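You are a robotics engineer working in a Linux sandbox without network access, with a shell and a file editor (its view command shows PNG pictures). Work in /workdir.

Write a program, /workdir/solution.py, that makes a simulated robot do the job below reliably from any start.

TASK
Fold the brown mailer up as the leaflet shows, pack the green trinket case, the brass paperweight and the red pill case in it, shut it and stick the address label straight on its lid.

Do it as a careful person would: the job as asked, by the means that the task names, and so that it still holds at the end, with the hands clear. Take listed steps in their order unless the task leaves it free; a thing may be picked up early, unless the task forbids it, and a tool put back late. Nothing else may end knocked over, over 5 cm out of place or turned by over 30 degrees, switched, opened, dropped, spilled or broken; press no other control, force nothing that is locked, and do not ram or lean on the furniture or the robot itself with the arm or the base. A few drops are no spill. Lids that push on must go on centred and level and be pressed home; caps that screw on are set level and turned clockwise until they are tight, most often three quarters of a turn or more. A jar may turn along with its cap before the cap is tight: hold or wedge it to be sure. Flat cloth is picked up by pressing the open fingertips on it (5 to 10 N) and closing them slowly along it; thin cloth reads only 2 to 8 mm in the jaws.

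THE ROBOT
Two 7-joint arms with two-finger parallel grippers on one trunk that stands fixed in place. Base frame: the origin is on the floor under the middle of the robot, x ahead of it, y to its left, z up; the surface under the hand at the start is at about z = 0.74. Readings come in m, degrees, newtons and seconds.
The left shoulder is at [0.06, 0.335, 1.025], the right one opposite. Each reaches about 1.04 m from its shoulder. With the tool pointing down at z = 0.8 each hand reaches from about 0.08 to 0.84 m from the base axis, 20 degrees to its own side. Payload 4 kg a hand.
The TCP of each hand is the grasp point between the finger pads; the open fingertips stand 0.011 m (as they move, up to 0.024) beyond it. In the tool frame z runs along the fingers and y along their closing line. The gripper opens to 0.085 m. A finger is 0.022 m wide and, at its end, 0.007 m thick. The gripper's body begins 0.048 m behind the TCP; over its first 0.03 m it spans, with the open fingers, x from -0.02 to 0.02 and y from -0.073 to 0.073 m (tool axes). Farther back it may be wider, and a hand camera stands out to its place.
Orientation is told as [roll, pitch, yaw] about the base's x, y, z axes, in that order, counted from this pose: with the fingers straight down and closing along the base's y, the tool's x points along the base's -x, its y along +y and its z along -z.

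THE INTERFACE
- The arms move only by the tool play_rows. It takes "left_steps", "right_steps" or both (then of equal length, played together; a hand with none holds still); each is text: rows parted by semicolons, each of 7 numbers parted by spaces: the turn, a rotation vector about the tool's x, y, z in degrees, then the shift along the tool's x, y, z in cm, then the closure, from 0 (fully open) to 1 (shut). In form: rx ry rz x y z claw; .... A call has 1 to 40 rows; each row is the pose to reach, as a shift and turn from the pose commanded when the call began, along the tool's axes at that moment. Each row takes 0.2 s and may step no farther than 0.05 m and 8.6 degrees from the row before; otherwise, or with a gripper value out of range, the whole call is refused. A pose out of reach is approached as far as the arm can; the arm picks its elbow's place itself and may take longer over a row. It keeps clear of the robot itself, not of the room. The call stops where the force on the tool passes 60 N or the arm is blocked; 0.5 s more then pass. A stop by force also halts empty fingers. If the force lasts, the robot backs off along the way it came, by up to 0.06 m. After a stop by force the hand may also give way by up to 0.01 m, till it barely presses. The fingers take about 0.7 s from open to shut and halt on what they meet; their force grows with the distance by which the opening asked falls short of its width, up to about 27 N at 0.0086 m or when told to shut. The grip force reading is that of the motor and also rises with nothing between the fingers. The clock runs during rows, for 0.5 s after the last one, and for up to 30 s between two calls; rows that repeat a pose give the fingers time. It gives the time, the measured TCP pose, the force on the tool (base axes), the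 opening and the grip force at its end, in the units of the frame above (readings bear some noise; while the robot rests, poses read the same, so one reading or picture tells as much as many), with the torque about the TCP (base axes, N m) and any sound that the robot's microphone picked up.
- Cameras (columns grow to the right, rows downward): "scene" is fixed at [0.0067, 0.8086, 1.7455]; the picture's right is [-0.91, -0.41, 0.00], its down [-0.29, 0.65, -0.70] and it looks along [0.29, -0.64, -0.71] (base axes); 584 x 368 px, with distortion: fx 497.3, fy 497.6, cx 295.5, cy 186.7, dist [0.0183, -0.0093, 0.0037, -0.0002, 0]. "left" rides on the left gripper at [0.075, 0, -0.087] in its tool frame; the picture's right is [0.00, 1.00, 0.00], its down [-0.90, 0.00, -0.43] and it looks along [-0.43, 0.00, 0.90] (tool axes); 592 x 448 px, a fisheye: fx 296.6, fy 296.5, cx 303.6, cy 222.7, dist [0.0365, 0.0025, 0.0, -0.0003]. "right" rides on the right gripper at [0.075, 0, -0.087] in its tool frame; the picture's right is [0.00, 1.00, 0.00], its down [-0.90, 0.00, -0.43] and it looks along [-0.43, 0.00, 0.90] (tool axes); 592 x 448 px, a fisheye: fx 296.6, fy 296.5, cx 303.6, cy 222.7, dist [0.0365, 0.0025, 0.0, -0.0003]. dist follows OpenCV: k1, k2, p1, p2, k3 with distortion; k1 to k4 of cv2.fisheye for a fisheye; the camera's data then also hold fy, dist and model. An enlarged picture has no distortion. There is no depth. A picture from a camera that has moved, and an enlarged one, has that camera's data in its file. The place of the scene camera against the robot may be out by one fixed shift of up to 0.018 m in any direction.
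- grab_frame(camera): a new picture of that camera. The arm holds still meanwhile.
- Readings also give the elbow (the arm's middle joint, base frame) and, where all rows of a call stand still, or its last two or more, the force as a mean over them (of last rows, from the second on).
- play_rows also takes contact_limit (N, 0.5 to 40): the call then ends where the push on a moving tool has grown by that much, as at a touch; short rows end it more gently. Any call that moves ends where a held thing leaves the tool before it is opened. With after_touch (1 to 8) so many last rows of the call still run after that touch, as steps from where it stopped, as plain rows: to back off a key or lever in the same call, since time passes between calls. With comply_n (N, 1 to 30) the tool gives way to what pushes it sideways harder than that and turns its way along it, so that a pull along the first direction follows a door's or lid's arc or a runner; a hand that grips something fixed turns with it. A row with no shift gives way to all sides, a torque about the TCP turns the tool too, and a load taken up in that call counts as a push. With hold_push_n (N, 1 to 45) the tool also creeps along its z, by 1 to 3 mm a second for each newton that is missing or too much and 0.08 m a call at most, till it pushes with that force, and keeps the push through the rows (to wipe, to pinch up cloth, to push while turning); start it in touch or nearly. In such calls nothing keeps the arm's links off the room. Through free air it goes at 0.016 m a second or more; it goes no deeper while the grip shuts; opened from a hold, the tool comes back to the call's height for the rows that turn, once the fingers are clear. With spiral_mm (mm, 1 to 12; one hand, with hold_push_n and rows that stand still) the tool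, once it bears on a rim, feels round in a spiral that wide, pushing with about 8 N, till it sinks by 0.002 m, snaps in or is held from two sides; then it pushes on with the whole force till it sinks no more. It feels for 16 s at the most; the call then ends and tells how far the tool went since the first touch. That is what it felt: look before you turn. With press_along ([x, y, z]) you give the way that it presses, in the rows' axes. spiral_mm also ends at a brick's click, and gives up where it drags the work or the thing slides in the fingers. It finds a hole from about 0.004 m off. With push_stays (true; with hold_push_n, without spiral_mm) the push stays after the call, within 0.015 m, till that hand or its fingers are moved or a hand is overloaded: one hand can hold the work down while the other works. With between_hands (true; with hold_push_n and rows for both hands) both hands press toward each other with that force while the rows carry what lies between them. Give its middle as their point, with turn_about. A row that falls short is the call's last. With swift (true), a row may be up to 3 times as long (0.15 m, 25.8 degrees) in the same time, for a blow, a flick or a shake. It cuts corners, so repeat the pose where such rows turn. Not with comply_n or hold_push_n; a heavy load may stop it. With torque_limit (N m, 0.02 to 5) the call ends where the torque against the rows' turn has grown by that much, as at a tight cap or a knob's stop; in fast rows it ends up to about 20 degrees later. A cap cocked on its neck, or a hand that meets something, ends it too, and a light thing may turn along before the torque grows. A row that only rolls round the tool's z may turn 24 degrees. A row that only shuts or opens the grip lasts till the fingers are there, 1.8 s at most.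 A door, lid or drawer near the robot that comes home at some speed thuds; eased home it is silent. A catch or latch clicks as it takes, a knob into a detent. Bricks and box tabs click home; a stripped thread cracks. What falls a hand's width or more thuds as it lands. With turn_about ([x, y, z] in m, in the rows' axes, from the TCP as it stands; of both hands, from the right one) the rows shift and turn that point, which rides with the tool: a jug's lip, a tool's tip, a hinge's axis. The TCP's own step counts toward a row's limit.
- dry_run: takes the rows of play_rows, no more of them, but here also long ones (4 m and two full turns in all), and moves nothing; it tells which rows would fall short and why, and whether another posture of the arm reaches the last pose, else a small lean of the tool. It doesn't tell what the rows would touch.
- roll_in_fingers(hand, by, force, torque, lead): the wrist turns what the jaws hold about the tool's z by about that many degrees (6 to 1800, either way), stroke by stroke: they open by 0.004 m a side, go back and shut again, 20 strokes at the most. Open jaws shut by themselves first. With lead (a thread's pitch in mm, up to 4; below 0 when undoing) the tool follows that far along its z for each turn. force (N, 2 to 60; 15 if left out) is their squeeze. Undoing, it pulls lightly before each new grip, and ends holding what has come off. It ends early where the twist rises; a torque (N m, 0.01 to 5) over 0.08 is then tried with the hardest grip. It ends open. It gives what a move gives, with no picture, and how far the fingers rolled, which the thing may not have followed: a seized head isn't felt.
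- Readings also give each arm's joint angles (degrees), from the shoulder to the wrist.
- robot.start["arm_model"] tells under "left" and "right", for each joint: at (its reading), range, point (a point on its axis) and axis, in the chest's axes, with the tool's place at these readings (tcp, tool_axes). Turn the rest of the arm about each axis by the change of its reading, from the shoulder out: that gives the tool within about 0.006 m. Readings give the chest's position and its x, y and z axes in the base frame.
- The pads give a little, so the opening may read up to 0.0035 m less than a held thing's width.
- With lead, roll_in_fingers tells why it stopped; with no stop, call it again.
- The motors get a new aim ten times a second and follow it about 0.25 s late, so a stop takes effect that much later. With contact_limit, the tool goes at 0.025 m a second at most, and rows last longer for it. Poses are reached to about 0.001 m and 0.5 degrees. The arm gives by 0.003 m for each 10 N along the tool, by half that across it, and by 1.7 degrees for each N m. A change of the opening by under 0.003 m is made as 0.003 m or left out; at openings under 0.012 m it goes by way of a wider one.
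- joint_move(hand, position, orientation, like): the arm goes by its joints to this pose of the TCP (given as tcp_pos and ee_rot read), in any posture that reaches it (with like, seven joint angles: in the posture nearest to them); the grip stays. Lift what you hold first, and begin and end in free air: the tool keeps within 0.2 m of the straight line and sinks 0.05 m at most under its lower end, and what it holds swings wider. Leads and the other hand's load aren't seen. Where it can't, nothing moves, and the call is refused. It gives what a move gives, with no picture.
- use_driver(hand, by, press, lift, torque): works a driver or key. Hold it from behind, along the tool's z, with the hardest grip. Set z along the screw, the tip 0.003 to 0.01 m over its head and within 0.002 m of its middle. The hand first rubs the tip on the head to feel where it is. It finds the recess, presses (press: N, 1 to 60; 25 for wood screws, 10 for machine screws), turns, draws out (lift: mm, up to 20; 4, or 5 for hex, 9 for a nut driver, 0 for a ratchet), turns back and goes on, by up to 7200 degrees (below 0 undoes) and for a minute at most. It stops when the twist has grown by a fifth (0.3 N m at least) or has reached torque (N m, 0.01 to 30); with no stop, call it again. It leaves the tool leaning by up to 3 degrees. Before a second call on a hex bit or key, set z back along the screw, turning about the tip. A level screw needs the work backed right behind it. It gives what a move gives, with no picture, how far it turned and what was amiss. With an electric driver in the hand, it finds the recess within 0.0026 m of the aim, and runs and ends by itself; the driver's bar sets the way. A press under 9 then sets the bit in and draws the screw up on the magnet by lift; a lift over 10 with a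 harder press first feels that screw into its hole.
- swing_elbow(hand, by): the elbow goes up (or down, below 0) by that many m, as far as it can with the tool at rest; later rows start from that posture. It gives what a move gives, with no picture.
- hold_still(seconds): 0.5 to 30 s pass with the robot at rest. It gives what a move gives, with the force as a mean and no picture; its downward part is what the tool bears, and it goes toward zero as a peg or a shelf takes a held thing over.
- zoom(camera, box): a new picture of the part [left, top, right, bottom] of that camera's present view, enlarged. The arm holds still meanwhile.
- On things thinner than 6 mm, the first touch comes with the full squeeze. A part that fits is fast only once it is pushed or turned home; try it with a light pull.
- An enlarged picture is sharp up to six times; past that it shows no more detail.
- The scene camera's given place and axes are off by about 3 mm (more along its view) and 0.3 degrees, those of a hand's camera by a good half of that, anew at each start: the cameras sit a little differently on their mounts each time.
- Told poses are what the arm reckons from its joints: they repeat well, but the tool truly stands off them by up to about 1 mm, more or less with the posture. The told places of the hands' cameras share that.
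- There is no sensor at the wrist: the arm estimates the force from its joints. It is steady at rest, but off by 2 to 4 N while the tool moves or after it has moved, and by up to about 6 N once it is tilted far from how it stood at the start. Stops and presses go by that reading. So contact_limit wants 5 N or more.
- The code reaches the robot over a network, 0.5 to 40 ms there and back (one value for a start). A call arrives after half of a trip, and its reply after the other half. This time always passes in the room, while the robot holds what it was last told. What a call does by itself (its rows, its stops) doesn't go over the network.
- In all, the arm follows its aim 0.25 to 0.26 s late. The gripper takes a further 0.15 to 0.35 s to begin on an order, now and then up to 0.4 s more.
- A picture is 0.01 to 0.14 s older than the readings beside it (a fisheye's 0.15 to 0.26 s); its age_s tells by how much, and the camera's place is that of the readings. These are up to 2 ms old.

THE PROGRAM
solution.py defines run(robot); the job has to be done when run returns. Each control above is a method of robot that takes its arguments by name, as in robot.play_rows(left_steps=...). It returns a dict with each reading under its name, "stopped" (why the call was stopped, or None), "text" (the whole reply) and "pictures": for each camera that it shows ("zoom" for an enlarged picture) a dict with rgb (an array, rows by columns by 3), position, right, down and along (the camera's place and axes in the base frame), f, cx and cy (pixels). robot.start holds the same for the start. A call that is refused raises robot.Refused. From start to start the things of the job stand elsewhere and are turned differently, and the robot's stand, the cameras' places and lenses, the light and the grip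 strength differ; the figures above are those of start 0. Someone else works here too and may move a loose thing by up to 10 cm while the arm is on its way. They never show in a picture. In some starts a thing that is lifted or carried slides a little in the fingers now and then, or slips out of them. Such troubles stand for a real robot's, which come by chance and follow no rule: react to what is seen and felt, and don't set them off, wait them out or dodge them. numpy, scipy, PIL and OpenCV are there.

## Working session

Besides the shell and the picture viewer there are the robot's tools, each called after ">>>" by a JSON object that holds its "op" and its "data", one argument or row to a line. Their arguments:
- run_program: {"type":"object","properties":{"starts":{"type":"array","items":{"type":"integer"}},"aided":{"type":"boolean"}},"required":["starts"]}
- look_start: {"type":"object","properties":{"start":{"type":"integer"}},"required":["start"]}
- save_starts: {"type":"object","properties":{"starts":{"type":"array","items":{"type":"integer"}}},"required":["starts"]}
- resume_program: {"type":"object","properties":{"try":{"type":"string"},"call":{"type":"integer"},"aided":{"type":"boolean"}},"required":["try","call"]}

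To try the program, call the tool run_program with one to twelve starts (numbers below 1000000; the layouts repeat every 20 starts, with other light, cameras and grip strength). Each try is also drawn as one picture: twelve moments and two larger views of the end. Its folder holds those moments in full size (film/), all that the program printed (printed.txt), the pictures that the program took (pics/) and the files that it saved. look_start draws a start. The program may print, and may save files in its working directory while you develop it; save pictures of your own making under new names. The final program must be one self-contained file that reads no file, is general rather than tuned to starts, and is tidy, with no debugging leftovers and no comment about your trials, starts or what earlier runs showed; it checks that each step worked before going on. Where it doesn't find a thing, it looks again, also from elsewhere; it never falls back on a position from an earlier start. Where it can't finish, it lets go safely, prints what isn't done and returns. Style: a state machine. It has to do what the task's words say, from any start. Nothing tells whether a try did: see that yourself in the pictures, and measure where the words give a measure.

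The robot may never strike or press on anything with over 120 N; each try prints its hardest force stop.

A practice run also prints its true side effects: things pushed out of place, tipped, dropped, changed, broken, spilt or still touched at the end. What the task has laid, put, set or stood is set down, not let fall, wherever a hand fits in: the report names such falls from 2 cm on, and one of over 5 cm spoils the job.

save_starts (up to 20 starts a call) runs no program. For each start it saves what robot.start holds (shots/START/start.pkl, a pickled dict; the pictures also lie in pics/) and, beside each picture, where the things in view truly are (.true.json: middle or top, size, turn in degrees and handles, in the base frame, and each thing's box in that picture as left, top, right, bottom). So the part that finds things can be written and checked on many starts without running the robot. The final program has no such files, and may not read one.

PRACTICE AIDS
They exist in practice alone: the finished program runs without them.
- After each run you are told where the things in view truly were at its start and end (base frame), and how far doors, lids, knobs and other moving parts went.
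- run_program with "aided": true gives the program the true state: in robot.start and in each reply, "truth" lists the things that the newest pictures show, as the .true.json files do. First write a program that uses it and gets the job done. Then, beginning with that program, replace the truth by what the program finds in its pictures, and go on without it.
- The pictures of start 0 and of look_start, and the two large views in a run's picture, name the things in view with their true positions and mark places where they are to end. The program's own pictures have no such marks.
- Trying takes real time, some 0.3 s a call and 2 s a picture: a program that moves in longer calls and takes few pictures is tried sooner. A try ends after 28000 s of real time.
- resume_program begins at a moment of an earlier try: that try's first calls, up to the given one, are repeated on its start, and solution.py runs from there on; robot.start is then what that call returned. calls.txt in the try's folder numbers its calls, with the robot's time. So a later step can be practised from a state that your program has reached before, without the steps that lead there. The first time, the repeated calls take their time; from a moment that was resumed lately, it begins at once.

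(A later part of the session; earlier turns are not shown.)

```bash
        self.world_travel({hand: Pose(vec(x, middle - side * spread, TABLE + height), turn(Z, -side * inward) @ TOOL_DOWN, FULL_OPEN)
                           for side, hand in HAND_OF.items()})
        return self.views()

    def survey(self):
        for side, hand in HAND_OF.items():
            if np.abs(np.array(self.arms.reading[hand + "_joint angles"]) - POSTURE).max() > 100:
                self.arms.jump(hand, Pose(vec(480, -side * 250, TABLE + 300), TOOL_DOWN), POSTURE)
        views = self.look_from_above(430, 220, 340, 10)
        blank = find_blank(views)
        if blank is None:
            views += self.look_from_above(520, 260, 330, 40)
            blank = find_blank(views)
        if blank is None:
            raise Trouble("the flat mailer is not in sight")
        for inward in (10, 95):
            views += self.look_from_above(min(max(blank["x"] + 90, 470), 610), 185, 200, inward, blank["y"])
        errors = {name: 2.5 if name[1] in LENS_ERRORS[:3] else 0.3 for name in self.lens}
        self.lens.update(dict.fromkeys(self.lens, 0.0))
        blank, matched, _ = fit([v.learn_table(blank) for v in views], MAILER, blank, {**PLACE, **errors})
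        label, edge = find_label(views[:2] + views[-2:]), find_table_edge(views)
        if matched < 0.8 or label is None:
            raise Trouble("the mailer and the label are not both in sight")
        self.mailer, self.box = blank, frame_of(blank)
        self.table = Table(200.0 if edge is None else edge, frame_of(label), find_leaflet(views, frame_of(label).point(0, 60, 0)))
        self.items = find_items(views, {})

    def seek_item(self, name):
        """Brings the right hand over the item and returns where it lies."""
        last = self.items.pop(name, None)
        spots = [] if last is None else [last.origin + vec(25, 0, 130), last.origin + vec(60, -70, 210)]
        for spot in spots + [vec(x, y, TABLE + 300) for x, y in ((500, -400), (620, -250), (430, -520), (560, -560), (430, -250))]:
            self.over_table(spot)
            self.items.update(find_items(self.views(["right"]), {**self.items, **({name: last} if last else {})}))
            if name in self.items:
                return self.items[name]
        raise Trouble("the %s is not in sight" % name)

    def over_table(self, spot):
        pose = Pose(spot, TOOL_DOWN, 70)
        pose.axes = turn(Z, inwardness("right", pose) - 20) @ TOOL_DOWN
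        self.world_travel({"right": self.roomy(pose)})

    def roomy(self, pose):
        """The pose, raised where it would be too near the shoulder, the mailer or the leaflet."""
        pose = pose.moved(X * min(0.0, 690 - pose.tip[0]))
        if self.mailer["back wall"] > 30 and clearance(self.box, [(-230, -100, 230, 190)], pose.tip)[0] < 0:
            pose = pose.moved(Z * max(0.0, TABLE + 260 - pose.tip[2]))
        while np.linalg.norm(wrist_offset("right", pose)) < NEAREST_WRIST:
            pose = pose.moved(10 * X)
        return pose

    # Items

    def others(self, name):
        return {n: place for n, place in self.items.items() if n != name}

    def pick(self, name, tilts):
        """Takes the item; returns the frame that it lay in and the hand's tilt."""
        width = ITEM_SIZE[name][0]
        if name not in self.items:
            self.seek_item(name)
        for _ in range(4):
            aimed = self.items[name]
            frame, tilt = self.table.grip_frame(name, aimed, self.others(name), tilts)
            grip = frame.pose(item_grip(tilt))
            self.world_travel({"right": grip.opened(min(FULL_OPEN, width + 34)).moved(70 * Z - 12 * frame.axes[:, 1] * -1)})
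            found = find_items(self.views(["right"]), self.items)
            self.items.update(found)
            if name not in found:
                self.seek_item(name)
            elif np.linalg.norm(found[name].origin - aimed.origin) < 12:
                break
        else:
            raise Trouble("the %s keeps moving" % name)
        frame = Frame(found[name].origin, frame.yaw + (wrap(found[name].yaw - frame.yaw, 180) if name == GREEN else 0))
        grip = frame.pose(item_grip(tilt))
        self.world_move({"right": grip.opened(width + 20).moved(20 * Z)})
        self.world_move({"right": grip.opened(width + 20)}, 40, contact_limit=14)
        self.world_move({"right": [grip.opened(width - 12)] * 3})
        self.check_grip(name)
        return frame, tilt

    def check_grip(self, name):
        if abs(self.arms.width("right") - ITEM_SIZE[name][0] + 2) > 6:
            raise Trouble("the %s is not in the fingers" % name)

    def set_down(self, name, pose):
        """Lowers the item to `pose` and lets go of it; returns the opened hand."""
        width = ITEM_SIZE[name][0]
        self.check_grip(name)
        self.world_move({"right": pose.opened(width - 12).moved(-1 * Z)}, 40, carrying=True)
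        self.world_move({"right": [pose.opened(width + 6)] * 2})
        return pose.opened(width + 6)

    def clear_items(self, frames):
        """Sets aside the items that lie where the mailer is going to be."""
        waiting = [n for n in ITEM_SIZE if n not in self.packed]
        for name in waiting:
            if name not in self.items:
                self.seek_item(name)
        for name in sorted(waiting, key=lambda n: self.items[n].origin[1]):
            if self.table.parking(self.items[name], self.others(name).values(), frames) is None:
                continue
            self.world_travel({"left": Pose(vec(480, 260, TABLE + 270), turn(Z, 15) @ TOOL_DOWN)})
            frame, tilt = self.pick(name, (0, -12, 12))
            spot = self.table.parking(frame, self.others(name).values(), frames)
            spot = frame.origin if spot is None else spot
            home = spot - SHOULDER["right"]
            place = Frame(spot, math.degrees(math.atan2(home[1], home[0])) - 115)
            held = item_grip(tilt).opened(ITEM_SIZE[name][0] - 12)
            self.world_move({"right": frame.pose(held).moved(28 * Z)}, 120, carrying=True)
            self.world_travel({"right": place.pose(held).moved(28 * Z)}, 180, carrying=True)
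            self.world_move({"right": place.pose(held).moved(7 * Z)}, 100, carrying=True)
            self.world_move({"right": self.set_down(name, place.pose(held)).moved(75 * Z)})
            self.items[name] = place

    # Holding the mailer

    def press_down(self, hand, spot, force, worker=None):
        self.move({hand: spot.moved(4 * Z), **(worker or {})}, 180)
        self.move({hand: spot.moved(-(2.5 + force / 2.1) * Z)}, 40)

    def hold_floor(self, side):
        if self.holder != side:
            self.leave_floor()
            spot = touching(vec(side * 28, -12, CARD / 2), Z, leaning(side, 12))
            self.approach({HAND_OF[side]: spot.moved(95 * Z), HAND_OF[-side]: self.ready(-side)})
            self.press_down(HAND_OF[side], spot, 20)
            self.holder = side

    def leave_floor(self):
        if self.holder:
            side, self.holder = self.holder, None
            spot = self.now(HAND_OF[side])
            self.move({HAND_OF[side]: [Pose(vec(*spot.tip[:2], 100), spot.axes), self.ready(side)]}, 200)

    def slide(self, goal, height=CARD):
        """Drags the mailer to `goal` with two fingertips pressed on it."""
        for _ in range(3):
            if np.linalg.norm(goal.origin - self.box.origin) < 9 and abs(wrap(goal.yaw - self.box.yaw)) < 3:
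                return
            flat = self.mailer["front wall"] < 30
            swing = -max(0.0, wrap(self.box.yaw + 85)) if flat else -10.0
            spot = Pose(vec(0, 25 if flat else -10, height), turn(Z, swing) @ leaning(1, 0), 70 if flat else 56)
            self.approach({"right": spot.moved((95 - height / 2) * Z), "left": self.ready(-1).moved(vec(-45, 0, 50))})
            self.move({"right": spot.moved(4 * Z)}, 180)
            self.move({"right": spot.moved(-6.5 * Z)}, 30)
            away = self.now("left")
            self.world_move({"right": [f.pose(spot.moved(-6.5 * Z)) for f in between(self.box, goal, 3)[1:]],
                             "left": [f.pose(away) for f in between(self.box, goal, 3)[1:]]}, 70, spin=20)
            self.mailer.update(x=goal.origin[0], y=goal.origin[1], yaw=goal.yaw)
            self.box = goal
            self.move({"right": [spot.moved(6 * Z), spot.moved((95 - height / 2) * Z)]}, 120)
            self.look()

    def make_room(self):
        flat = self.mailer["back wall"] < 30
        goal = self.table.workplace(self.box, flat)
        if goal is None:
            raise Trouble("there is no room to work in")
        later = [self.table.workplace(goal, False) or goal] if flat else []
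        self.clear_items(between(self.box, goal, 4) + later)
        self.slide(goal)
        if np.linalg.norm(goal.origin - self.box.origin) > 20:
            raise Trouble("the mailer does not slide")

    # Folding

    def lift_edge(self, hand, hinge, outward, length, axes, bite, angle, brace=0.0):
        """Presses an upright finger against the edge of a flat panel and carries the edge up by friction."""
        def at(degrees, radius, height=None):
            rise = radius * sin(degrees) - 1.5
            return Pose(hinge + outward * (radius * cos(degrees) + 7) + Z * (rise if height is None else height), axes)

        self.move({hand: at(0, length + 6, 4)}, 180)
        holder = HANDS[hand == "left"]
        held = self.now(holder)
        self.move({hand: [at(0, length + 6), at(0, length + 5), at(0, length - bite)],
                   holder: [held, held, held.moved(brace * outward)]}, 35)
        self.move({hand: [at(angle * k, length - bite * (1 - 0.45 * k)) for k in np.linspace(1 / 6, 1, 6)]}, 100)
        self.move({hand: [at(0, length + 8, length * sin(angle) - 4), at(0, length + 30, 75)], holder: held}, 120)

    def set_crease(self, paths):
        """Holds a crease folded too far, since card springs back."""
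        self.move(paths, 50)
        self.arms.wait(SETTING_TIME + 1)

    def front_wall(self):
        spot = Pose(vec(8, 50, CARD), leaning(-1, 12, Y))
        edge, upright = aim(-Z, -X), leaning(1, 0)
        self.travel({"left": Pose(vec(-110, 60, 150), aim(-Z, X)), "right": Pose(vec(130, -100, 150), aim(-Z, -X - Y))})
        self.approach({"left": spot.moved(80 * Z), "right": Pose(vec(15, -140, 90), edge)})
        self.press_down("left", spot, 30)
        if self.mailer["front wall"] < 16:
            self.lift_edge("right", vec(15, -HALF_DEPTH, 0), -Y, WALL, edge, 12, 60, 4)
            self.expect({"front wall": 28})
            self.look()
            self.require("front wall", 14)

        def at(angle, radius, lean):
            foot, up, out = wall_axes(-1, angle)
            return touching(foot + 35 * X + up * radius, out, leaning(1, lean))

        carry = [Pose(vec(35, -HALF_DEPTH - WALL * cos(a) - 12, WALL * sin(a) - 14), upright) for a in (20, 35, 50, 65)]
        self.expect({"front wall": 92, "left front ear": -35, "right front ear": -35})
        self.move({"right": [Pose(vec(35, -135, 30), upright), Pose(vec(35, -130, 5), upright)] + carry
                   + [at(90, 42, 10), at(115, 46, 20), at(137, 49, 20)]}, 110)
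        self.set_crease({"right": at(158, 48, 20).moved(-9 * Z)})
        self.move({"right": [at(137, 49, 20), at(110, 46, 20), at(75, 46, 20), Pose(vec(150, -110, 110), upright), self.ready(1)]}, 160)
        self.move({"left": [spot.moved(25 * Z), Pose(vec(-60, 70, 110), leaning(-1, 15, X + Y))]}, 160)
        self.travel({"left": self.ready(-1)})
        self.look()
        self.require("front wall", 80)

    def lift_wing(self):
        """Raises the lid's right wing, which is the handle for the back wall."""
        if self.mailer["right wing"] > 20 or self.mailer["back wall"] > 15:
            return
        spot = touching(vec(-10, WING_MIDDLE - 15, CARD / 2), Z, leaning(-1, 30))
        self.approach({"left": spot.moved(75 * Z), "right": Pose(vec(175, WING_MIDDLE, 80), leaning(1, 0))})
        self.press_down("left", spot, 20)
        self.expect({"right wing": 32})
        self.lift_edge("right", vec(WING_HINGE, WING_MIDDLE, 0), X, WING_END - WING_HINGE, leaning(1, 0), 7, 65)
        self.move({"left": spot.moved(90 * Z)}, 160)
        self.look()
        self.require("right wing", 18)

    def back_wall(self):
        spot = touching(vec(-83, -18, CARD / 2), Z, leaning(-1, 45))
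        foot, start = wall_axes(1, 0)[0], self.mailer["back wall"]

        def holding(angle, bend, opening=0.0):
            grip = vec(WING_HINGE + 29 * cos(bend), WING_MIDDLE + 1, CARD / 2 + 29 * sin(bend))
            return Pose(grip, leaning(1, 90 - bend, Y), opening).turned(foot, X, angle)

        def rising(*angles):
            return [holding(a, 40 - 0.45 * a) for a in angles if a > start]

        wide = holding(start, 40 - 0.45 * start, 32)
        self.approach({"left": spot.moved(80 * Z), "right": wide.back(65)})
        self.press_down("left", spot, 22)
        self.move({"right": [wide, wide.opened(0), wide.opened(0)]}, 100)
        if not 0.8 < self.arms.width("right") < 6:
            raise Trouble("the wing is not in the fingers")
        self.expect({"back wall": 86, "lid": 0, "right wing": 0, "left back ear": -25, "right back ear": -25})
        self.move({"right": rising(20, 40, 60, 80, 104)}, 110)
        clear = spot.moved(5 * Z).back(115)
        self.move({"left": [spot.moved(5 * Z), clear]}, 180)

        def at(angle, press=0.0):
            foot, up, out = wall_axes(1, angle)
            return touching(foot - 10 * X - 6 * Y + up * 47, out, leaning(-1, 15, Z), press)

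        above = at(137).moved(vec(0, 10, 90))
        self.move({"right": rising(120, 137),
                   "left": [Pose(vec(-165, 20, 120), leaning(-1, 35, Z - Y)), Pose(vec(-150, 50, 140), leaning(-1, 25, Z))]}, 110)
        self.move({"left": [above, at(137, -6)]}, 160)
        self.set_crease({"left": at(159).moved(-11 * Z), "right": holding(152, -28)})
        self.move({"left": [at(137, -3), above], "right": [holding(137, -22)]}, 120)
        self.move({"left": Pose(vec(-175, 40, 130), leaning(-1, 30, Z))}, 200)
        free = holding(90, -3, 20)
        self.move({"right": [holding(120, -12), holding(104, -6), holding(90, -3), free, free, free.back(45), free.back(75)],
                   "left": [Pose(vec(-175, 10, 110), leaning(-1, 35, Z - Y)), self.ready(-1)]}, 140)
        self.travel({"right": self.ready(1).moved(25 * X)})
        self.look()
        self.require("back wall", 77)

    def fold_ear(self, side, end):
        """The finger sinks all the way, so that its drag keeps the wall upright."""
        hand = HAND_OF[side]
        foot, up, out = wall_axes(end, 90)

        def at(angle, height, press=0.0):
            along = side * X * cos(angle) - out * sin(angle)
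            normal = side * X * sin(angle) + out * cos(angle)
            return touching(foot + side * EAR_HINGE * X + up * height + along * 36, normal, leaning(side, 44), press)

        behind = Pose(vec(side * 124, end * 118, 30), leaning(side, 44))
        self.expect({"%s %s ear" % (hand, END_OF[end]): 86})
        self.move({hand: [behind.moved(vec(side * 50, 0, 35)), behind]}, 160)
        self.move({hand: [at(a, 28 - 0.08 * a) for a in (-10, 10, 40, 65, 90, 110, 130)] + [at(150, 14, 1.5)]}, 120)
        self.arms.wait(SETTING_TIME - 1)
        self.move({hand: [at(120, 12), at(85, 8), Pose(vec(side * 135, end * 16, 12), behind.axes),
                          Pose(vec(side * 180, end * 14, 60), behind.axes)]}, 140)

    def ears(self, side):
        names = {end: "%s %s ear" % (HAND_OF[side], name) for end, name in END_OF.items()}
        self.hold_floor(-side)
        for end in (1, -1):
            if self.mailer[names[end]] < 55:
                self.fold_ear(side, end)
        self.travel({HAND_OF[side]: self.ready(side)})
        self.look()
        for name in names.values():
            self.require(name, 55)

    def side_wall(self, side):
        hand = HAND_OF[side]
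        outer, top, inner = (hand + name for name in (" outer wall", " wall top", " inner wall"))
        self.hold_floor(-side)
        if self.mailer[inner] < 20 and self.mailer[outer] < 15:
            self.approach({hand: Pose(vec(side * (SIDE_END + 15), 0, 70), leaning(side, 0))})
            self.expect({inner: 40})
            self.lift_edge(hand, vec(side * (INNER_HINGE - 2), 0, 0), side * X, SIDE_END - INNER_HINGE + 2, leaning(side, 0), 5, 78)
            self.look()
            self.require(inner, 18)

        def straddle(x, z, lean, opening=0.0, tilt=0.0):
            """The outer fingertip stands at x, z."""
            axes = turn(Y, side * lean) @ turn(X, tilt) @ leaning(side, 0)
            tip = vec(side * (x - cos(lean) * opening / 2), 22, z + sin(lean) * opening / 2)
            return Pose(tip, axes, opening).back(7 * sin(tilt))

        self.expect({(outer, top, inner): 90})
        self.move({hand: [straddle(242, 30, 12), straddle(236, 5, 25), straddle(205, 7, 36), straddle(190, 11, 50)]}, 90)
        self.move({hand: [straddle(180, 36, 50), straddle(162, 60, 48)]}, 80)
        self.move({hand: [straddle(178, 47, 44, 35), straddle(174, 42, 44, 42), straddle(144, 42, 45, 42),
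                          straddle(122, 43, 45, 36), straddle(106, 41, 46, 31)]}, 60)
        self.move({hand: [straddle(105, 41, 34, 25, 12), straddle(104.5, 39, 20, 22, 26), straddle(105, 30, 4, 18, PALM_TILT),
                          straddle(105.5, 20, 0, 14, PALM_TILT)]}, 40)
        axes = straddle(0, 0, 0, 0, PALM_TILT).axes
        self.arms.clicks = 0
        for depth, opening in ((14, 14), (14, 0), (14, 17), (18, 14), (18, 0), (18, 17)):
            self.move({hand: [Pose(vec(side * WALL_MIDDLE, 26, 12 - depth), axes, opening)] * 2}, 30)
            if self.arms.clicks >= 2:
                break
        free = Pose(vec(side * WALL_MIDDLE, 24, 24), axes, 24)
        self.move({hand: [free, free, free.moved(vec(0, -25, 60)), self.ready(side).opened(24)]}, 120)
        self.look()
        self.require(outer, 82)

    # Packing

    def pack(self, name):
        (x, y), tilt, push = PACKING[name]
        width = ITEM_SIZE[name][0]
        self.leave_floor()
        self.travel({"left": self.ready(-1).moved(vec(-20, 0, 20))})
        frame, tilt = self.pick(name, (tilt,))
        held = item_grip(tilt).opened(width - 12)
        self.world_move({"right": frame.pose(held).moved(28 * Z)}, 120, carrying=True)
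        self.world_travel({"right": self.box.pose(held.moved(vec(265, -25, 28)))}, 180, carrying=True)
        self.look()
        self.check_grip(name)
        self.move({"right": [held.moved(vec(*p)) for p in ((215, -25, 72), (x + 25, -20, 72), (x, y, 55), (x, y, CARD + 7))]},
                  150, carrying=True)
        free = self.box.local_pose(self.set_down(name, self.box.pose(held.moved(vec(x, y, CARD)))))
        if push:
            behind = free.moved(-np.sign(push) * (width + 18) * X)
            self.move({"right": [free.moved(22 * Z), behind.moved(22 * Z), behind, behind.moved(np.sign(push) * 8 * X + push * X), behind]}, 90)
            free = behind
        self.move({"right": [free.back(30), free.back(30).moved(vec(0, -15, 60)), self.ready(1).opened(free.opening)]}, 160)
        self.look()
        self.items.pop(name)
        self.packed.append(name)

    # Shutting

    def wing(self, side):
        hand, holder = HAND_OF[side], HAND_OF[-side]
        grip = Pose(vec(-side * WALL_MIDDLE, -18, 38), turn(X, 20) @ leaning(-side, 0), 32)
        hinge = vec(side * WING_HINGE, HALF_DEPTH + 3, 106)

        def at(angle, radius=38.0):
            along = side * X * cos(angle) - Y * sin(angle)
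            normal = side * X * sin(angle) + Y * cos(angle)
            return touching(hinge + along * radius - Y * 9 * cos(angle), normal, leaning(side, 58))

        self.approach({holder: grip.back(60), hand: self.ready(side).moved(side * 25 * X)})
        self.move({holder: grip}, 160)
        self.move({holder: [grip.opened(0)] * 3 + [grip.opened(0).moved(-4 * Z)]}, 40)
        self.look()
        behind = at(0).moved(32 * Y)
        self.expect({hand + " wing": 100})
        self.move({hand: [behind.moved(vec(side * 55, -45, 25)), behind.moved(vec(side * 45, 0, 20)), behind]}, 180)
        self.move({hand: [at(a) for a in (0, 25, 50, 75, 100, 125, 150, 170)]}, 110)
        self.arms.wait(SETTING_TIME)
        self.move({hand: [at(140), at(105), at(85, 46), at(85, 72), self.lookout(side)]}, 140)
        grip = self.now(holder).opened(26)
        self.move({holder: [grip, grip, grip.back(55), self.lookout(-side)]}, 160)
        self.look()
        self.require(hand + " wing", 80)

    def shut_lid(self):
        rim = touching(vec(WALL_MIDDLE - 2.5, -20, WALL + CARD / 2), Z, leaning(1, 60))
        self.approach({"right": rim.moved(30 * Z), "left": self.lookout(-1)})
        self.press_down("right", rim, 14)
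        self.look()
        self.bend_flap()
        self.tuck_flap()
        self.move({"right": [rim.moved(25 * Z), self.ready(1)]}, 200)

    def bend_flap(self):
        def holding(lid, flap, opening=0.0):
            crease, _, along = lid_axes(lid, flap)
            return Pose(crease + 20 * along - 20 * X, aim(-along, X), opening)

        lean, bent = self.mailer["back wall"] + self.mailer["lid"] - 90, self.mailer["flap"]
        if bent > 50:
            return
        wide = holding(lean, bent, 50)
        self.travel({"left": Pose(vec(-150, 10, 260), leaning(-1, 10, X - Y), 50)})
        self.move({"left": [wide.back(55), wide]}, 180)
        self.move({"left": [wide.opened(0)] * 3})
        if not 0.8 < self.arms.width("left") < 6:
            raise Trouble("the flap is not in the fingers")
        self.expect({"flap": 64})
        self.move({"left": [holding(-2 - 0.2 * b, b) for b in (20, 40, 60, 80, 100, 114) if b > bent]}, 120)
        self.arms.wait(SETTING_TIME)
        free = holding(8, 72, 30)
        self.move({"left": [holding(-10, 95), holding(8, 72), free, free, free.back(50)]}, 120)

    def tuck_flap(self):
        """One fingertip brings the lid down while the other keeps the flap bent in behind the front wall."""
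        def on_lid(lid, inset, tilt, opening, press=0.0):
            crease, up, _ = lid_axes(lid, 0)
            line = vec(0, cos(tilt), sin(tilt))
            rear = crease - inset * up + (CARD / 2 - press) * vec(0, cos(lid), sin(lid)) - 20 * X
            return Pose(rear - line * opening / 2, aim(np.cross(line, X), X), opening)

        def cornering(lid, flap, radius, tilt):
            rise = CARD / 2 - (CARD / 2 * cos(flap) - radius * sin(flap))
            run = radius * cos(flap) + CARD / 2 * sin(flap)
            opening = rise / cos(lid - tilt)
            return on_lid(lid, opening * sin(lid - tilt) - run, tilt, opening, 2)

        first = on_lid(-6, 18, 0, 82)
        self.travel({"left": Pose(vec(-20, -30, 235), aim(-Z + 0.5 * Y, X), 60)})
        self.move({"left": [first.moved(65 * Z), first]}, 140)
        self.expect({"lid": 80, "flap": 97})
        self.move({"left": [on_lid(15, 18, 0, 78), on_lid(30, 17, 0, 76), on_lid(45, 15, 0, 72), on_lid(49, 14, 0, 55)]}, 90)
        for step in ((51, 80, 40, 7), (54, 95, 40, 15), (59, 109, 40, 22), (65, 110, 37, 24), (72, 106, 26, 24)):
            self.move({"left": cornering(*step)}, 50)
        last = on_lid(84, 23, 36, 60, 2)
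        self.move({"left": [on_lid(73, 30, 22, 56, 2), on_lid(78, 26, 34, 56, 2), last]}, 50)
        self.move({"left": [last.back(45), last.back(45).moved(vec(-90, 0, 50))]}, 140)

    def press_lid(self):
        spot = Pose(vec(0, -38, LID_TOP), leaning(1, 0))
        self.stand_by()
        self.look()
        self.require("lid", 70)
        self.move({"right": [spot.moved(60 * Z), spot.moved(18 * Z)]}, 200)
        self.move({"right": spot.moved(-7 * Z)}, 30)
        self.expect({"lid": 91, "flap": 89})
        self.move({"right": [spot.moved(40 * Z), self.ready(1)]}, 160)
        self.look()
        self.require("lid", 86)

    # The label

    def label_way(self):
        """Which hand takes the label, and at what swing, so that its wrist has room at both ends of the way."""
        def room(way):
            side, swing = way
            grip = label_grip(side, swing, 8)
            poses = [self.table.label.pose(grip.moved(LABEL_HEIGHT * Z)), self.table.label.pose(grip.back(30).moved(150 * Z))]
            wrists = [np.linalg.norm(wrist_offset(HAND_OF[side], p)) for p in poses]
            across = np.linalg.norm(wrist_offset(HAND_OF[-side], poses[0])[:2])
            return min(*wrists, 1000 - max(wrists), across, 300) - 0.3 * abs(swing - 45) - 5 * (side > 0)

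        return max([(side, swing) for side in HAND_OF for swing in (30, 40, 50)], key=room)

    def watch_label(self, hand):
        place = self.table.label.origin
        label = find_label(self.views([hand]), place[:2] - 170, place[:2] + 170)
        if label is None:
            raise Trouble("the label is not in sight")
        self.table.label = frame_of(label)
        return np.linalg.norm(self.table.label.origin - place)

    def take_label(self):
        side, swing = self.label_way()
        hand, helper = HAND_OF[side], HAND_OF[-side]
        grip = label_grip(side, swing, 8).moved(LABEL_HEIGHT * Z)
        wide = grip.opened(26)
        watch = Pose(self.table.label.origin + vec(40, 95 * side, 215), aim(-Z - 0.3 * side * Y, -X - 0.45 * side * Y), FULL_OPEN)
        self.world_travel({helper: watch, hand: self.table.label.pose(wide.back(40).moved(100 * Z))})
        self.watch_label(helper)
        for _ in range(3):
            self.world_move({hand: [self.table.label.pose(wide.back(40).moved(h * Z)) for h in (30, 0)]})
            if self.watch_label(helper) < 10:
                break
        label, rear = self.table.label, vec(0, LABEL_LENGTH / 2, LABEL_HEIGHT)
        self.world_move({hand: [label.pose(p) for p in (wide.back(25), wide, grip, grip)]}, 100)
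        peeled = grip.turned(rear, X, -15)
        self.world_move({hand: [label.pose(p) for p in (peeled, peeled.moved(vec(0, -8, 25)))]}, 30)
        self.world_move({hand: label.pose(peeled.moved(vec(0, -20, 75)))}, 100)
        self.label_hold = side, swing

    def stick_label(self):
        side, swing = self.label_hold
        hand, helper = HAND_OF[side], HAND_OF[-side]
        rear = vec(0, LABEL_LENGTH / 2, 0)
        grip = label_grip(side, swing)

        def sloping(height):
            return grip.turned(rear, X, -LABEL_SLOPE).moved(LABEL_SPOT + height * Z)

        def finger(x, y, z, lean=15):
            return Pose(LABEL_SPOT + vec(x, y, z), leaning(-side, lean))

        self.travel({hand: sloping(50), helper: finger(-side * 70, 35, 135)}, 170)
        self.look()
        self.move({hand: sloping(14)}, 100)
        self.look()
        held = self.arms.measured(hand)
        plane = held.axes @ grip.axes.T, held.tip - held.axes @ grip.axes.T @ grip.tip
        guess = {"plane": plane, "x": 0.0, "y": 0.0, "yaw": 0.0}
        label, matched, _ = fit([v for v in self.seen if v.hand == helper], LABEL, guess, PLACE, (20, 12, 6, 4, 4))
        if matched < 0.5:
            raise Trouble("the label is not in the fingers")
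        grip = Frame((label["x"], label["y"], 0), label["yaw"]).local_pose(grip)
        laid = grip.turned(vec(0, -28, 0), X, -LABEL_SLOPE).moved(LABEL_SPOT + vec(0, 2.5, 16))
        self.move({hand: [sloping(12), sloping(0), laid]}, 30)
        self.move({helper: [finger(-side * 8, 32, 50), finger(-side * 8, 32, 8)]}, 140)
        self.move({helper: finger(-side * 8, 32, -7)}, 30)
        self.move({hand: [laid.opened(12)] * 3 + [laid.opened(12).back(35)]}, 30)
        self.label_hold = None
        self.travel({hand: Pose(vec(side * 170, -50, 190), leaning(side, 30, Y))})
        self.move({helper: [finger(x, y, z, 0) for y in (32, 11, -11, -32) for x in (-18, 0, 18) for z in (6, -7, -7, 6)]}, 120)
        self.travel({helper: finger(-side * 50, 10, 130)})


STEPS = [("survey",), ("make_room",), ("front_wall",), ("lift_wing",), ("back_wall",), ("make_room",), ("ears", 1), ("ears", -1),
         ("side_wall", -1), ("side_wall", 1), ("pack", GREEN), ("pack", BRASS), ("pack", RED), ("wing", 1), ("wing", -1),
         ("shut_lid",), ("press_lid",), ("take_label",), ("stick_label",)]
E
cat > hooks.py <<'E'


class Dev(Job):
    """records every look, logs vision against truth, falls back on truth when GUIDE is set"""
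    def __init__(self, robot):
        Job.__init__(self, robot); self.k = 0; self.T = {}; self.step = 0; self.tag = ''
        if RESUME:
            self.__dict__.update(loads(RESUME['self'])); robot.n = RESUME['n']; self.arms.command = self.__dict__.pop('cmd')
    def save(self):
        keep = {k: v for k, v in self.__dict__.items() if k not in ('robot', 'arms', 'seen')}; keep['cmd'] = self.arms.command
        pickle.dump(dict(n=self.robot.n, self=dumps(keep)), open('state_%d.pkl' % self.step, 'wb'))
    def views(self, hands=HANDS):
        self.robot.shots = []
        V = Job.views(self, hands); self.k += 1; self.T = {}
        for r in self.robot.shots: self.T.update({t['name']: t for t in r.get('truth') or []})
        pickle.dump(dumps(dict(tag=self.tag, hands=list(hands), reading={k: v for k, v in self.arms.reading.items() if k not in ('pictures', 'truth')}, T=self.T, lens=self.lens,
            pics=[{**r['pictures'][h], 'rgb': cv2.imencode('.png', r['pictures'][h]['rgb'])[1]} for h, r in zip(hands, self.robot.shots)],
            mailer=self.mailer, unsure=self.unsure, items=self.items, table=self.table)), open('look_%03d.pkl' % self.k, 'wb'))
        return V
    def look(self):
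        t = time.process_time(); unsure = [c[0] for c in self.unsure]; moved = 0; note = ''
        try: moved = Job.look(self)
        except Trouble:
            note = 'LOST'
            if not GUIDE: log(' %d LOST' % self.k); raise
            self.unsure = []
        m = self.T.get('brown mailer'); s = self.mailer
        if m:
            e = self.box.local(vec(*m['centre'])*1000)[:2]; ey = wrap(m['yaw']-s['yaw']); note += ' e%.0f,%.0f,%.0f' % (*e, ey)
            if m['tilt']: note += ' tilt%d' % m['tilt']
            if GUIDE and (np.abs(e).max() > 3.5 or abs(ey) > 2):
                s.update(x=m['centre'][0]*1000, y=m['centre'][1]*1000, yaw=m['yaw']); self.box = frame_of(s); note += ' GUIDED'; moved = 0
        for n in MAILER.creases:
            t = self.T.get('brown mailer ' + TRUE_NAME.get(n, n))
            if t and (n in unsure or abs(t['now']-s[n]) > 9):
                note += ' %s=%.0f/%.0f' % (short(n), t['now'], s[n])
                if GUIDE and abs(t['now']-s[n]) > 9: s[n] = t['now']
            elif n in unsure: note += ' %s=?/%.0f' % (short(n), s[n])
        log(' %d%s%s' % (self.k, note.replace('-0,', '0,'), ' mv%.0f' % moved if moved > 4 else ''))
        return moved
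    def check_grip(self, name):
        log(' w%.1f' % self.arms.width('right')); Job.check_grip(self, name)
    def pick(self, name, tilts):
        f, tilt = Job.pick(self, name, tilts); t = self.T.get(name)
        if t: log(' pick %s e%.0f,%.0f' % (name[:3], *f.local(vec(*t['centre'])*1000)[:2]))
        return f, tilt
    def pack(self, name):
        Job.pack(self, name)
        log(' in:' + ' '.join('%s(%.0f,%.0f,%.0f)' % (n[0], *self.box.local(vec(*self.T[n]['centre'])*1000)) for n in self.packed if n in self.T))
    def slide(self, goal, *a):
        log(' goal(%.0f,%.0f,%.0f)' % (*goal.origin[:2], goal.yaw)); Job.slide(self, goal, *a)
    def survey(self):
        Job.survey(self)
        log(' lens', np.array(list(self.lens.values())), 'edge', self.table.edge, 'leaf', self.table.leaflet[:, 0].min(initial=9999), 'items', len(self.items))


class Sim(Job):
    """kinematics only: no pictures"""
    tag = ''
    def save(self): pass
    def views(self, hands=HANDS): return []
    def look(self): self.seen = []; self.unsure = []; return 0
    def survey(self):
        T = FAKE.T; F = lambda n: Frame((*vec(*T[n]['centre'][:2])*1000, TABLE), T[n]['yaw'])
        Job.look_from_above.__call__ if 0 else None
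        for side, hand in HAND_OF.items(): self.arms.jump(hand, Pose(vec(480, -side * 250, TABLE + 300), TOOL_DOWN), POSTURE)
        self.box = F('brown mailer'); self.mailer = blank = MAILER.lying(*self.box.origin[:2], self.box.yaw)
        self.look_from_above(430, 220, 340, 10)
        for inward in (10, 95): self.look_from_above(min(max(blank["x"] + 90, 470), 610), 185, 200, inward, blank["y"])
        self.table = Table(FAKE.edge, F('address label'), FAKE.leaflet); self.items = {n: F(n) for n in ITEM_SIZE}
        g = globals(); g['find_items'] = lambda v, k: dict(k); g['fit'] = lambda v, b, s, *a: (s, 1, {})
        self.arms.width = lambda h: self.arms.command[h].opening + 10 if self.arms.command[h].opening else 3
    def watch_label(self, hand): return 0
    def slide(self, goal, *a):
        FAKE.notes.append('(%.0f,%.0f,%.0f)' % (*goal.origin[:2], goal.yaw)); Job.slide(self, goal, *a)


def run(robot):
    if not FAKE: robot = Spy(robot)
    J = (Sim if FAKE else Dev)(robot)
    for i in range(J.step if not FAKE else 0, min(len(STEPS), LAST_STEP + 1)):
        name, *args = STEPS[i]; J.tag = '%d%s' % (i, name[:6])
        if FAKE: FAKE.tag = J.tag; FAKE.job = J; getattr(J, name)(*args); continue
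        for attempt in range(2):
            log('\n%s #%d t%.0f:' % (J.tag, robot.n, J.arms.reading['clock']))
            try: getattr(J, name)(*args); break
            except Trouble as e:
                log(' TROUBLE', e); snap(robot, 'trouble_%d_%d' % (i, attempt), ('scene', 'left', 'right'))
                if attempt: return
                J.withdraw()
                if J.mailer:
                    try: J.stand_by(J.lookout); J.look()
                    except Trouble as e: log(' TROUBLE', e); return
        J.step = i + 1; J.save()
E
cat > dbg.py <<'E'


import pickle, time, io
np.set_printoptions(precision=1, suppress=True, linewidth=200)
FAKE = None
TRUE_NAME = {'flap': 'tuck flap', 'left wing': 'left lid wing', 'right wing': 'right lid wing'}
def short(n): return {'lid': 'LID', 'flap': 'TF'}.get(n) or ''.join(w[0] for w in n.split())
class _P(pickle.Pickler):
    def persistent_id(s, o):
        if type(o).__name__ in ('Pose', 'Frame', 'Table'): return (type(o).__name__, dumps(o.__dict__))
class _U(pickle.Unpickler):
    def persistent_load(s, p):
        o = object.__new__(globals()[p[0]]); o.__dict__.update(loads(p[1])); return o
def dumps(o): f = io.BytesIO(); _P(f).dump(o); return f.getvalue()
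def loads(b): return _U(io.BytesIO(b)).load()
def snap(robot, name, cams=('scene',)):
    for c in cams: cv2.imwrite('%s_%s.png' % (name, c[0]), robot.grab_frame(camera=c)['pictures'][c]['rgb'][:, :, ::-1])
def log(*a):
    with open('log.txt', 'a') as f: print(*a, file=f, end='')
class Spy:
    def __init__(self, robot):
        self._r = robot; self.start = robot.start; self.Refused = robot.Refused; self.n = 0; self.shots = []
    def __getattr__(self, name):
        f = getattr(self._r, name)
        def call(**k):
            self.n += 1
            r = f(**k)
            if name == 'grab_frame': self.shots.append(r)
            else:
                with open('trace.txt', 'a') as t:
                    print(self.n, name[:4], 't%.0f' % r['clock'], *['%s%s F%s w%.1f' % (h[0], np.int32(np.round(np.array(r[h+'_tcp_pos'])*1000)), np.int32(r[h+'_force']), r[h+'_gripper_width']*1000) for h in HANDS], file=t)
            known = ('clock', 'left_', 'right_', 'chest', 'left joints', 'right joints', 'stops so far', 'taken')
            extra = [l[:130] for l in r['text'].split('\n') if not l.startswith(known)]
            if extra and name not in ('zoom', 'dry_run'): log(' {#%d %s}' % (self.n, '|'.join(extra)))
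            return r
        return call
E
cat > build.py <<'E'
"""build.py [last=N] [from=RUN:STEP] [guide=1]"""
import sys, pickle, glob
o = dict(a.split('=') for a in sys.argv[1:])
res = None
if 'from' in o:
    r, st = o['from'].split(':'); d = sorted(glob.glob("/workdir/runs/%s*" % r))[0]
    res = pickle.load(open('%s/state_%s.pkl' % (d, st), 'rb'))
    print('resume', d.split('/')[-1], 'call', res['n'])
src = ''.join(open('/workdir/dev/%s.py' % n).read() for n in ('motion', 'shapes', 'vision', 'plan', 'job', 'dbg', 'hooks'))
open('/workdir/solution.py', 'w').write(src + '\nRESUME = %r\nLAST_STEP = %d\nGUIDE = %d\n' % (res, int(o.get('last', 99)), int(o.get('guide', 0))))
E
cat > L <<'E'
#!/bin/bash
# L run [regex of steps]
for f in /workdir/runs/$1*/log.txt; do echo "== $(basename $(dirname $f))"; grep -E "${2:-.}" $f | cut -c1-${W:-420}; done
E
python3 build.py last=0
```

```text
(no output)
```

```bash
cd /workdir; ls; ls dev; wc -l dev/*.py
```

```text
dev
m_scene.png
pics
runs
shots
solution.py
start0
v.png
v1.png
L
base.py
build.py
cam.py
dbg.py
e1.py
fake.py
fold.py
fold_old.py
hooks.py
job.py
lay.py
mont.py
motion.py
plan.py
plot_lay.py
shapes.py
stub.py
stub_old.py
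t1.py
t2.py
vision.py
vt.py
    13 dev/base.py
    10 dev/build.py
    20 dev/cam.py
    36 dev/dbg.py
    49 dev/e1.py
   147 dev/fake.py
   457 dev/fold.py
   457 dev/fold_old.py
    94 dev/hooks.py
   635 dev/job.py
     6 dev/lay.py
    17 dev/mont.py
   213 dev/motion.py
   125 dev/plan.py
    21 dev/plot_lay.py
   113 dev/shapes.py
    60 dev/stub.py
    60 dev/stub_old.py
    13 dev/t1.py
    14 dev/t2.py
   349 dev/vision.py
    30 dev/vt.py
  2939 total
```

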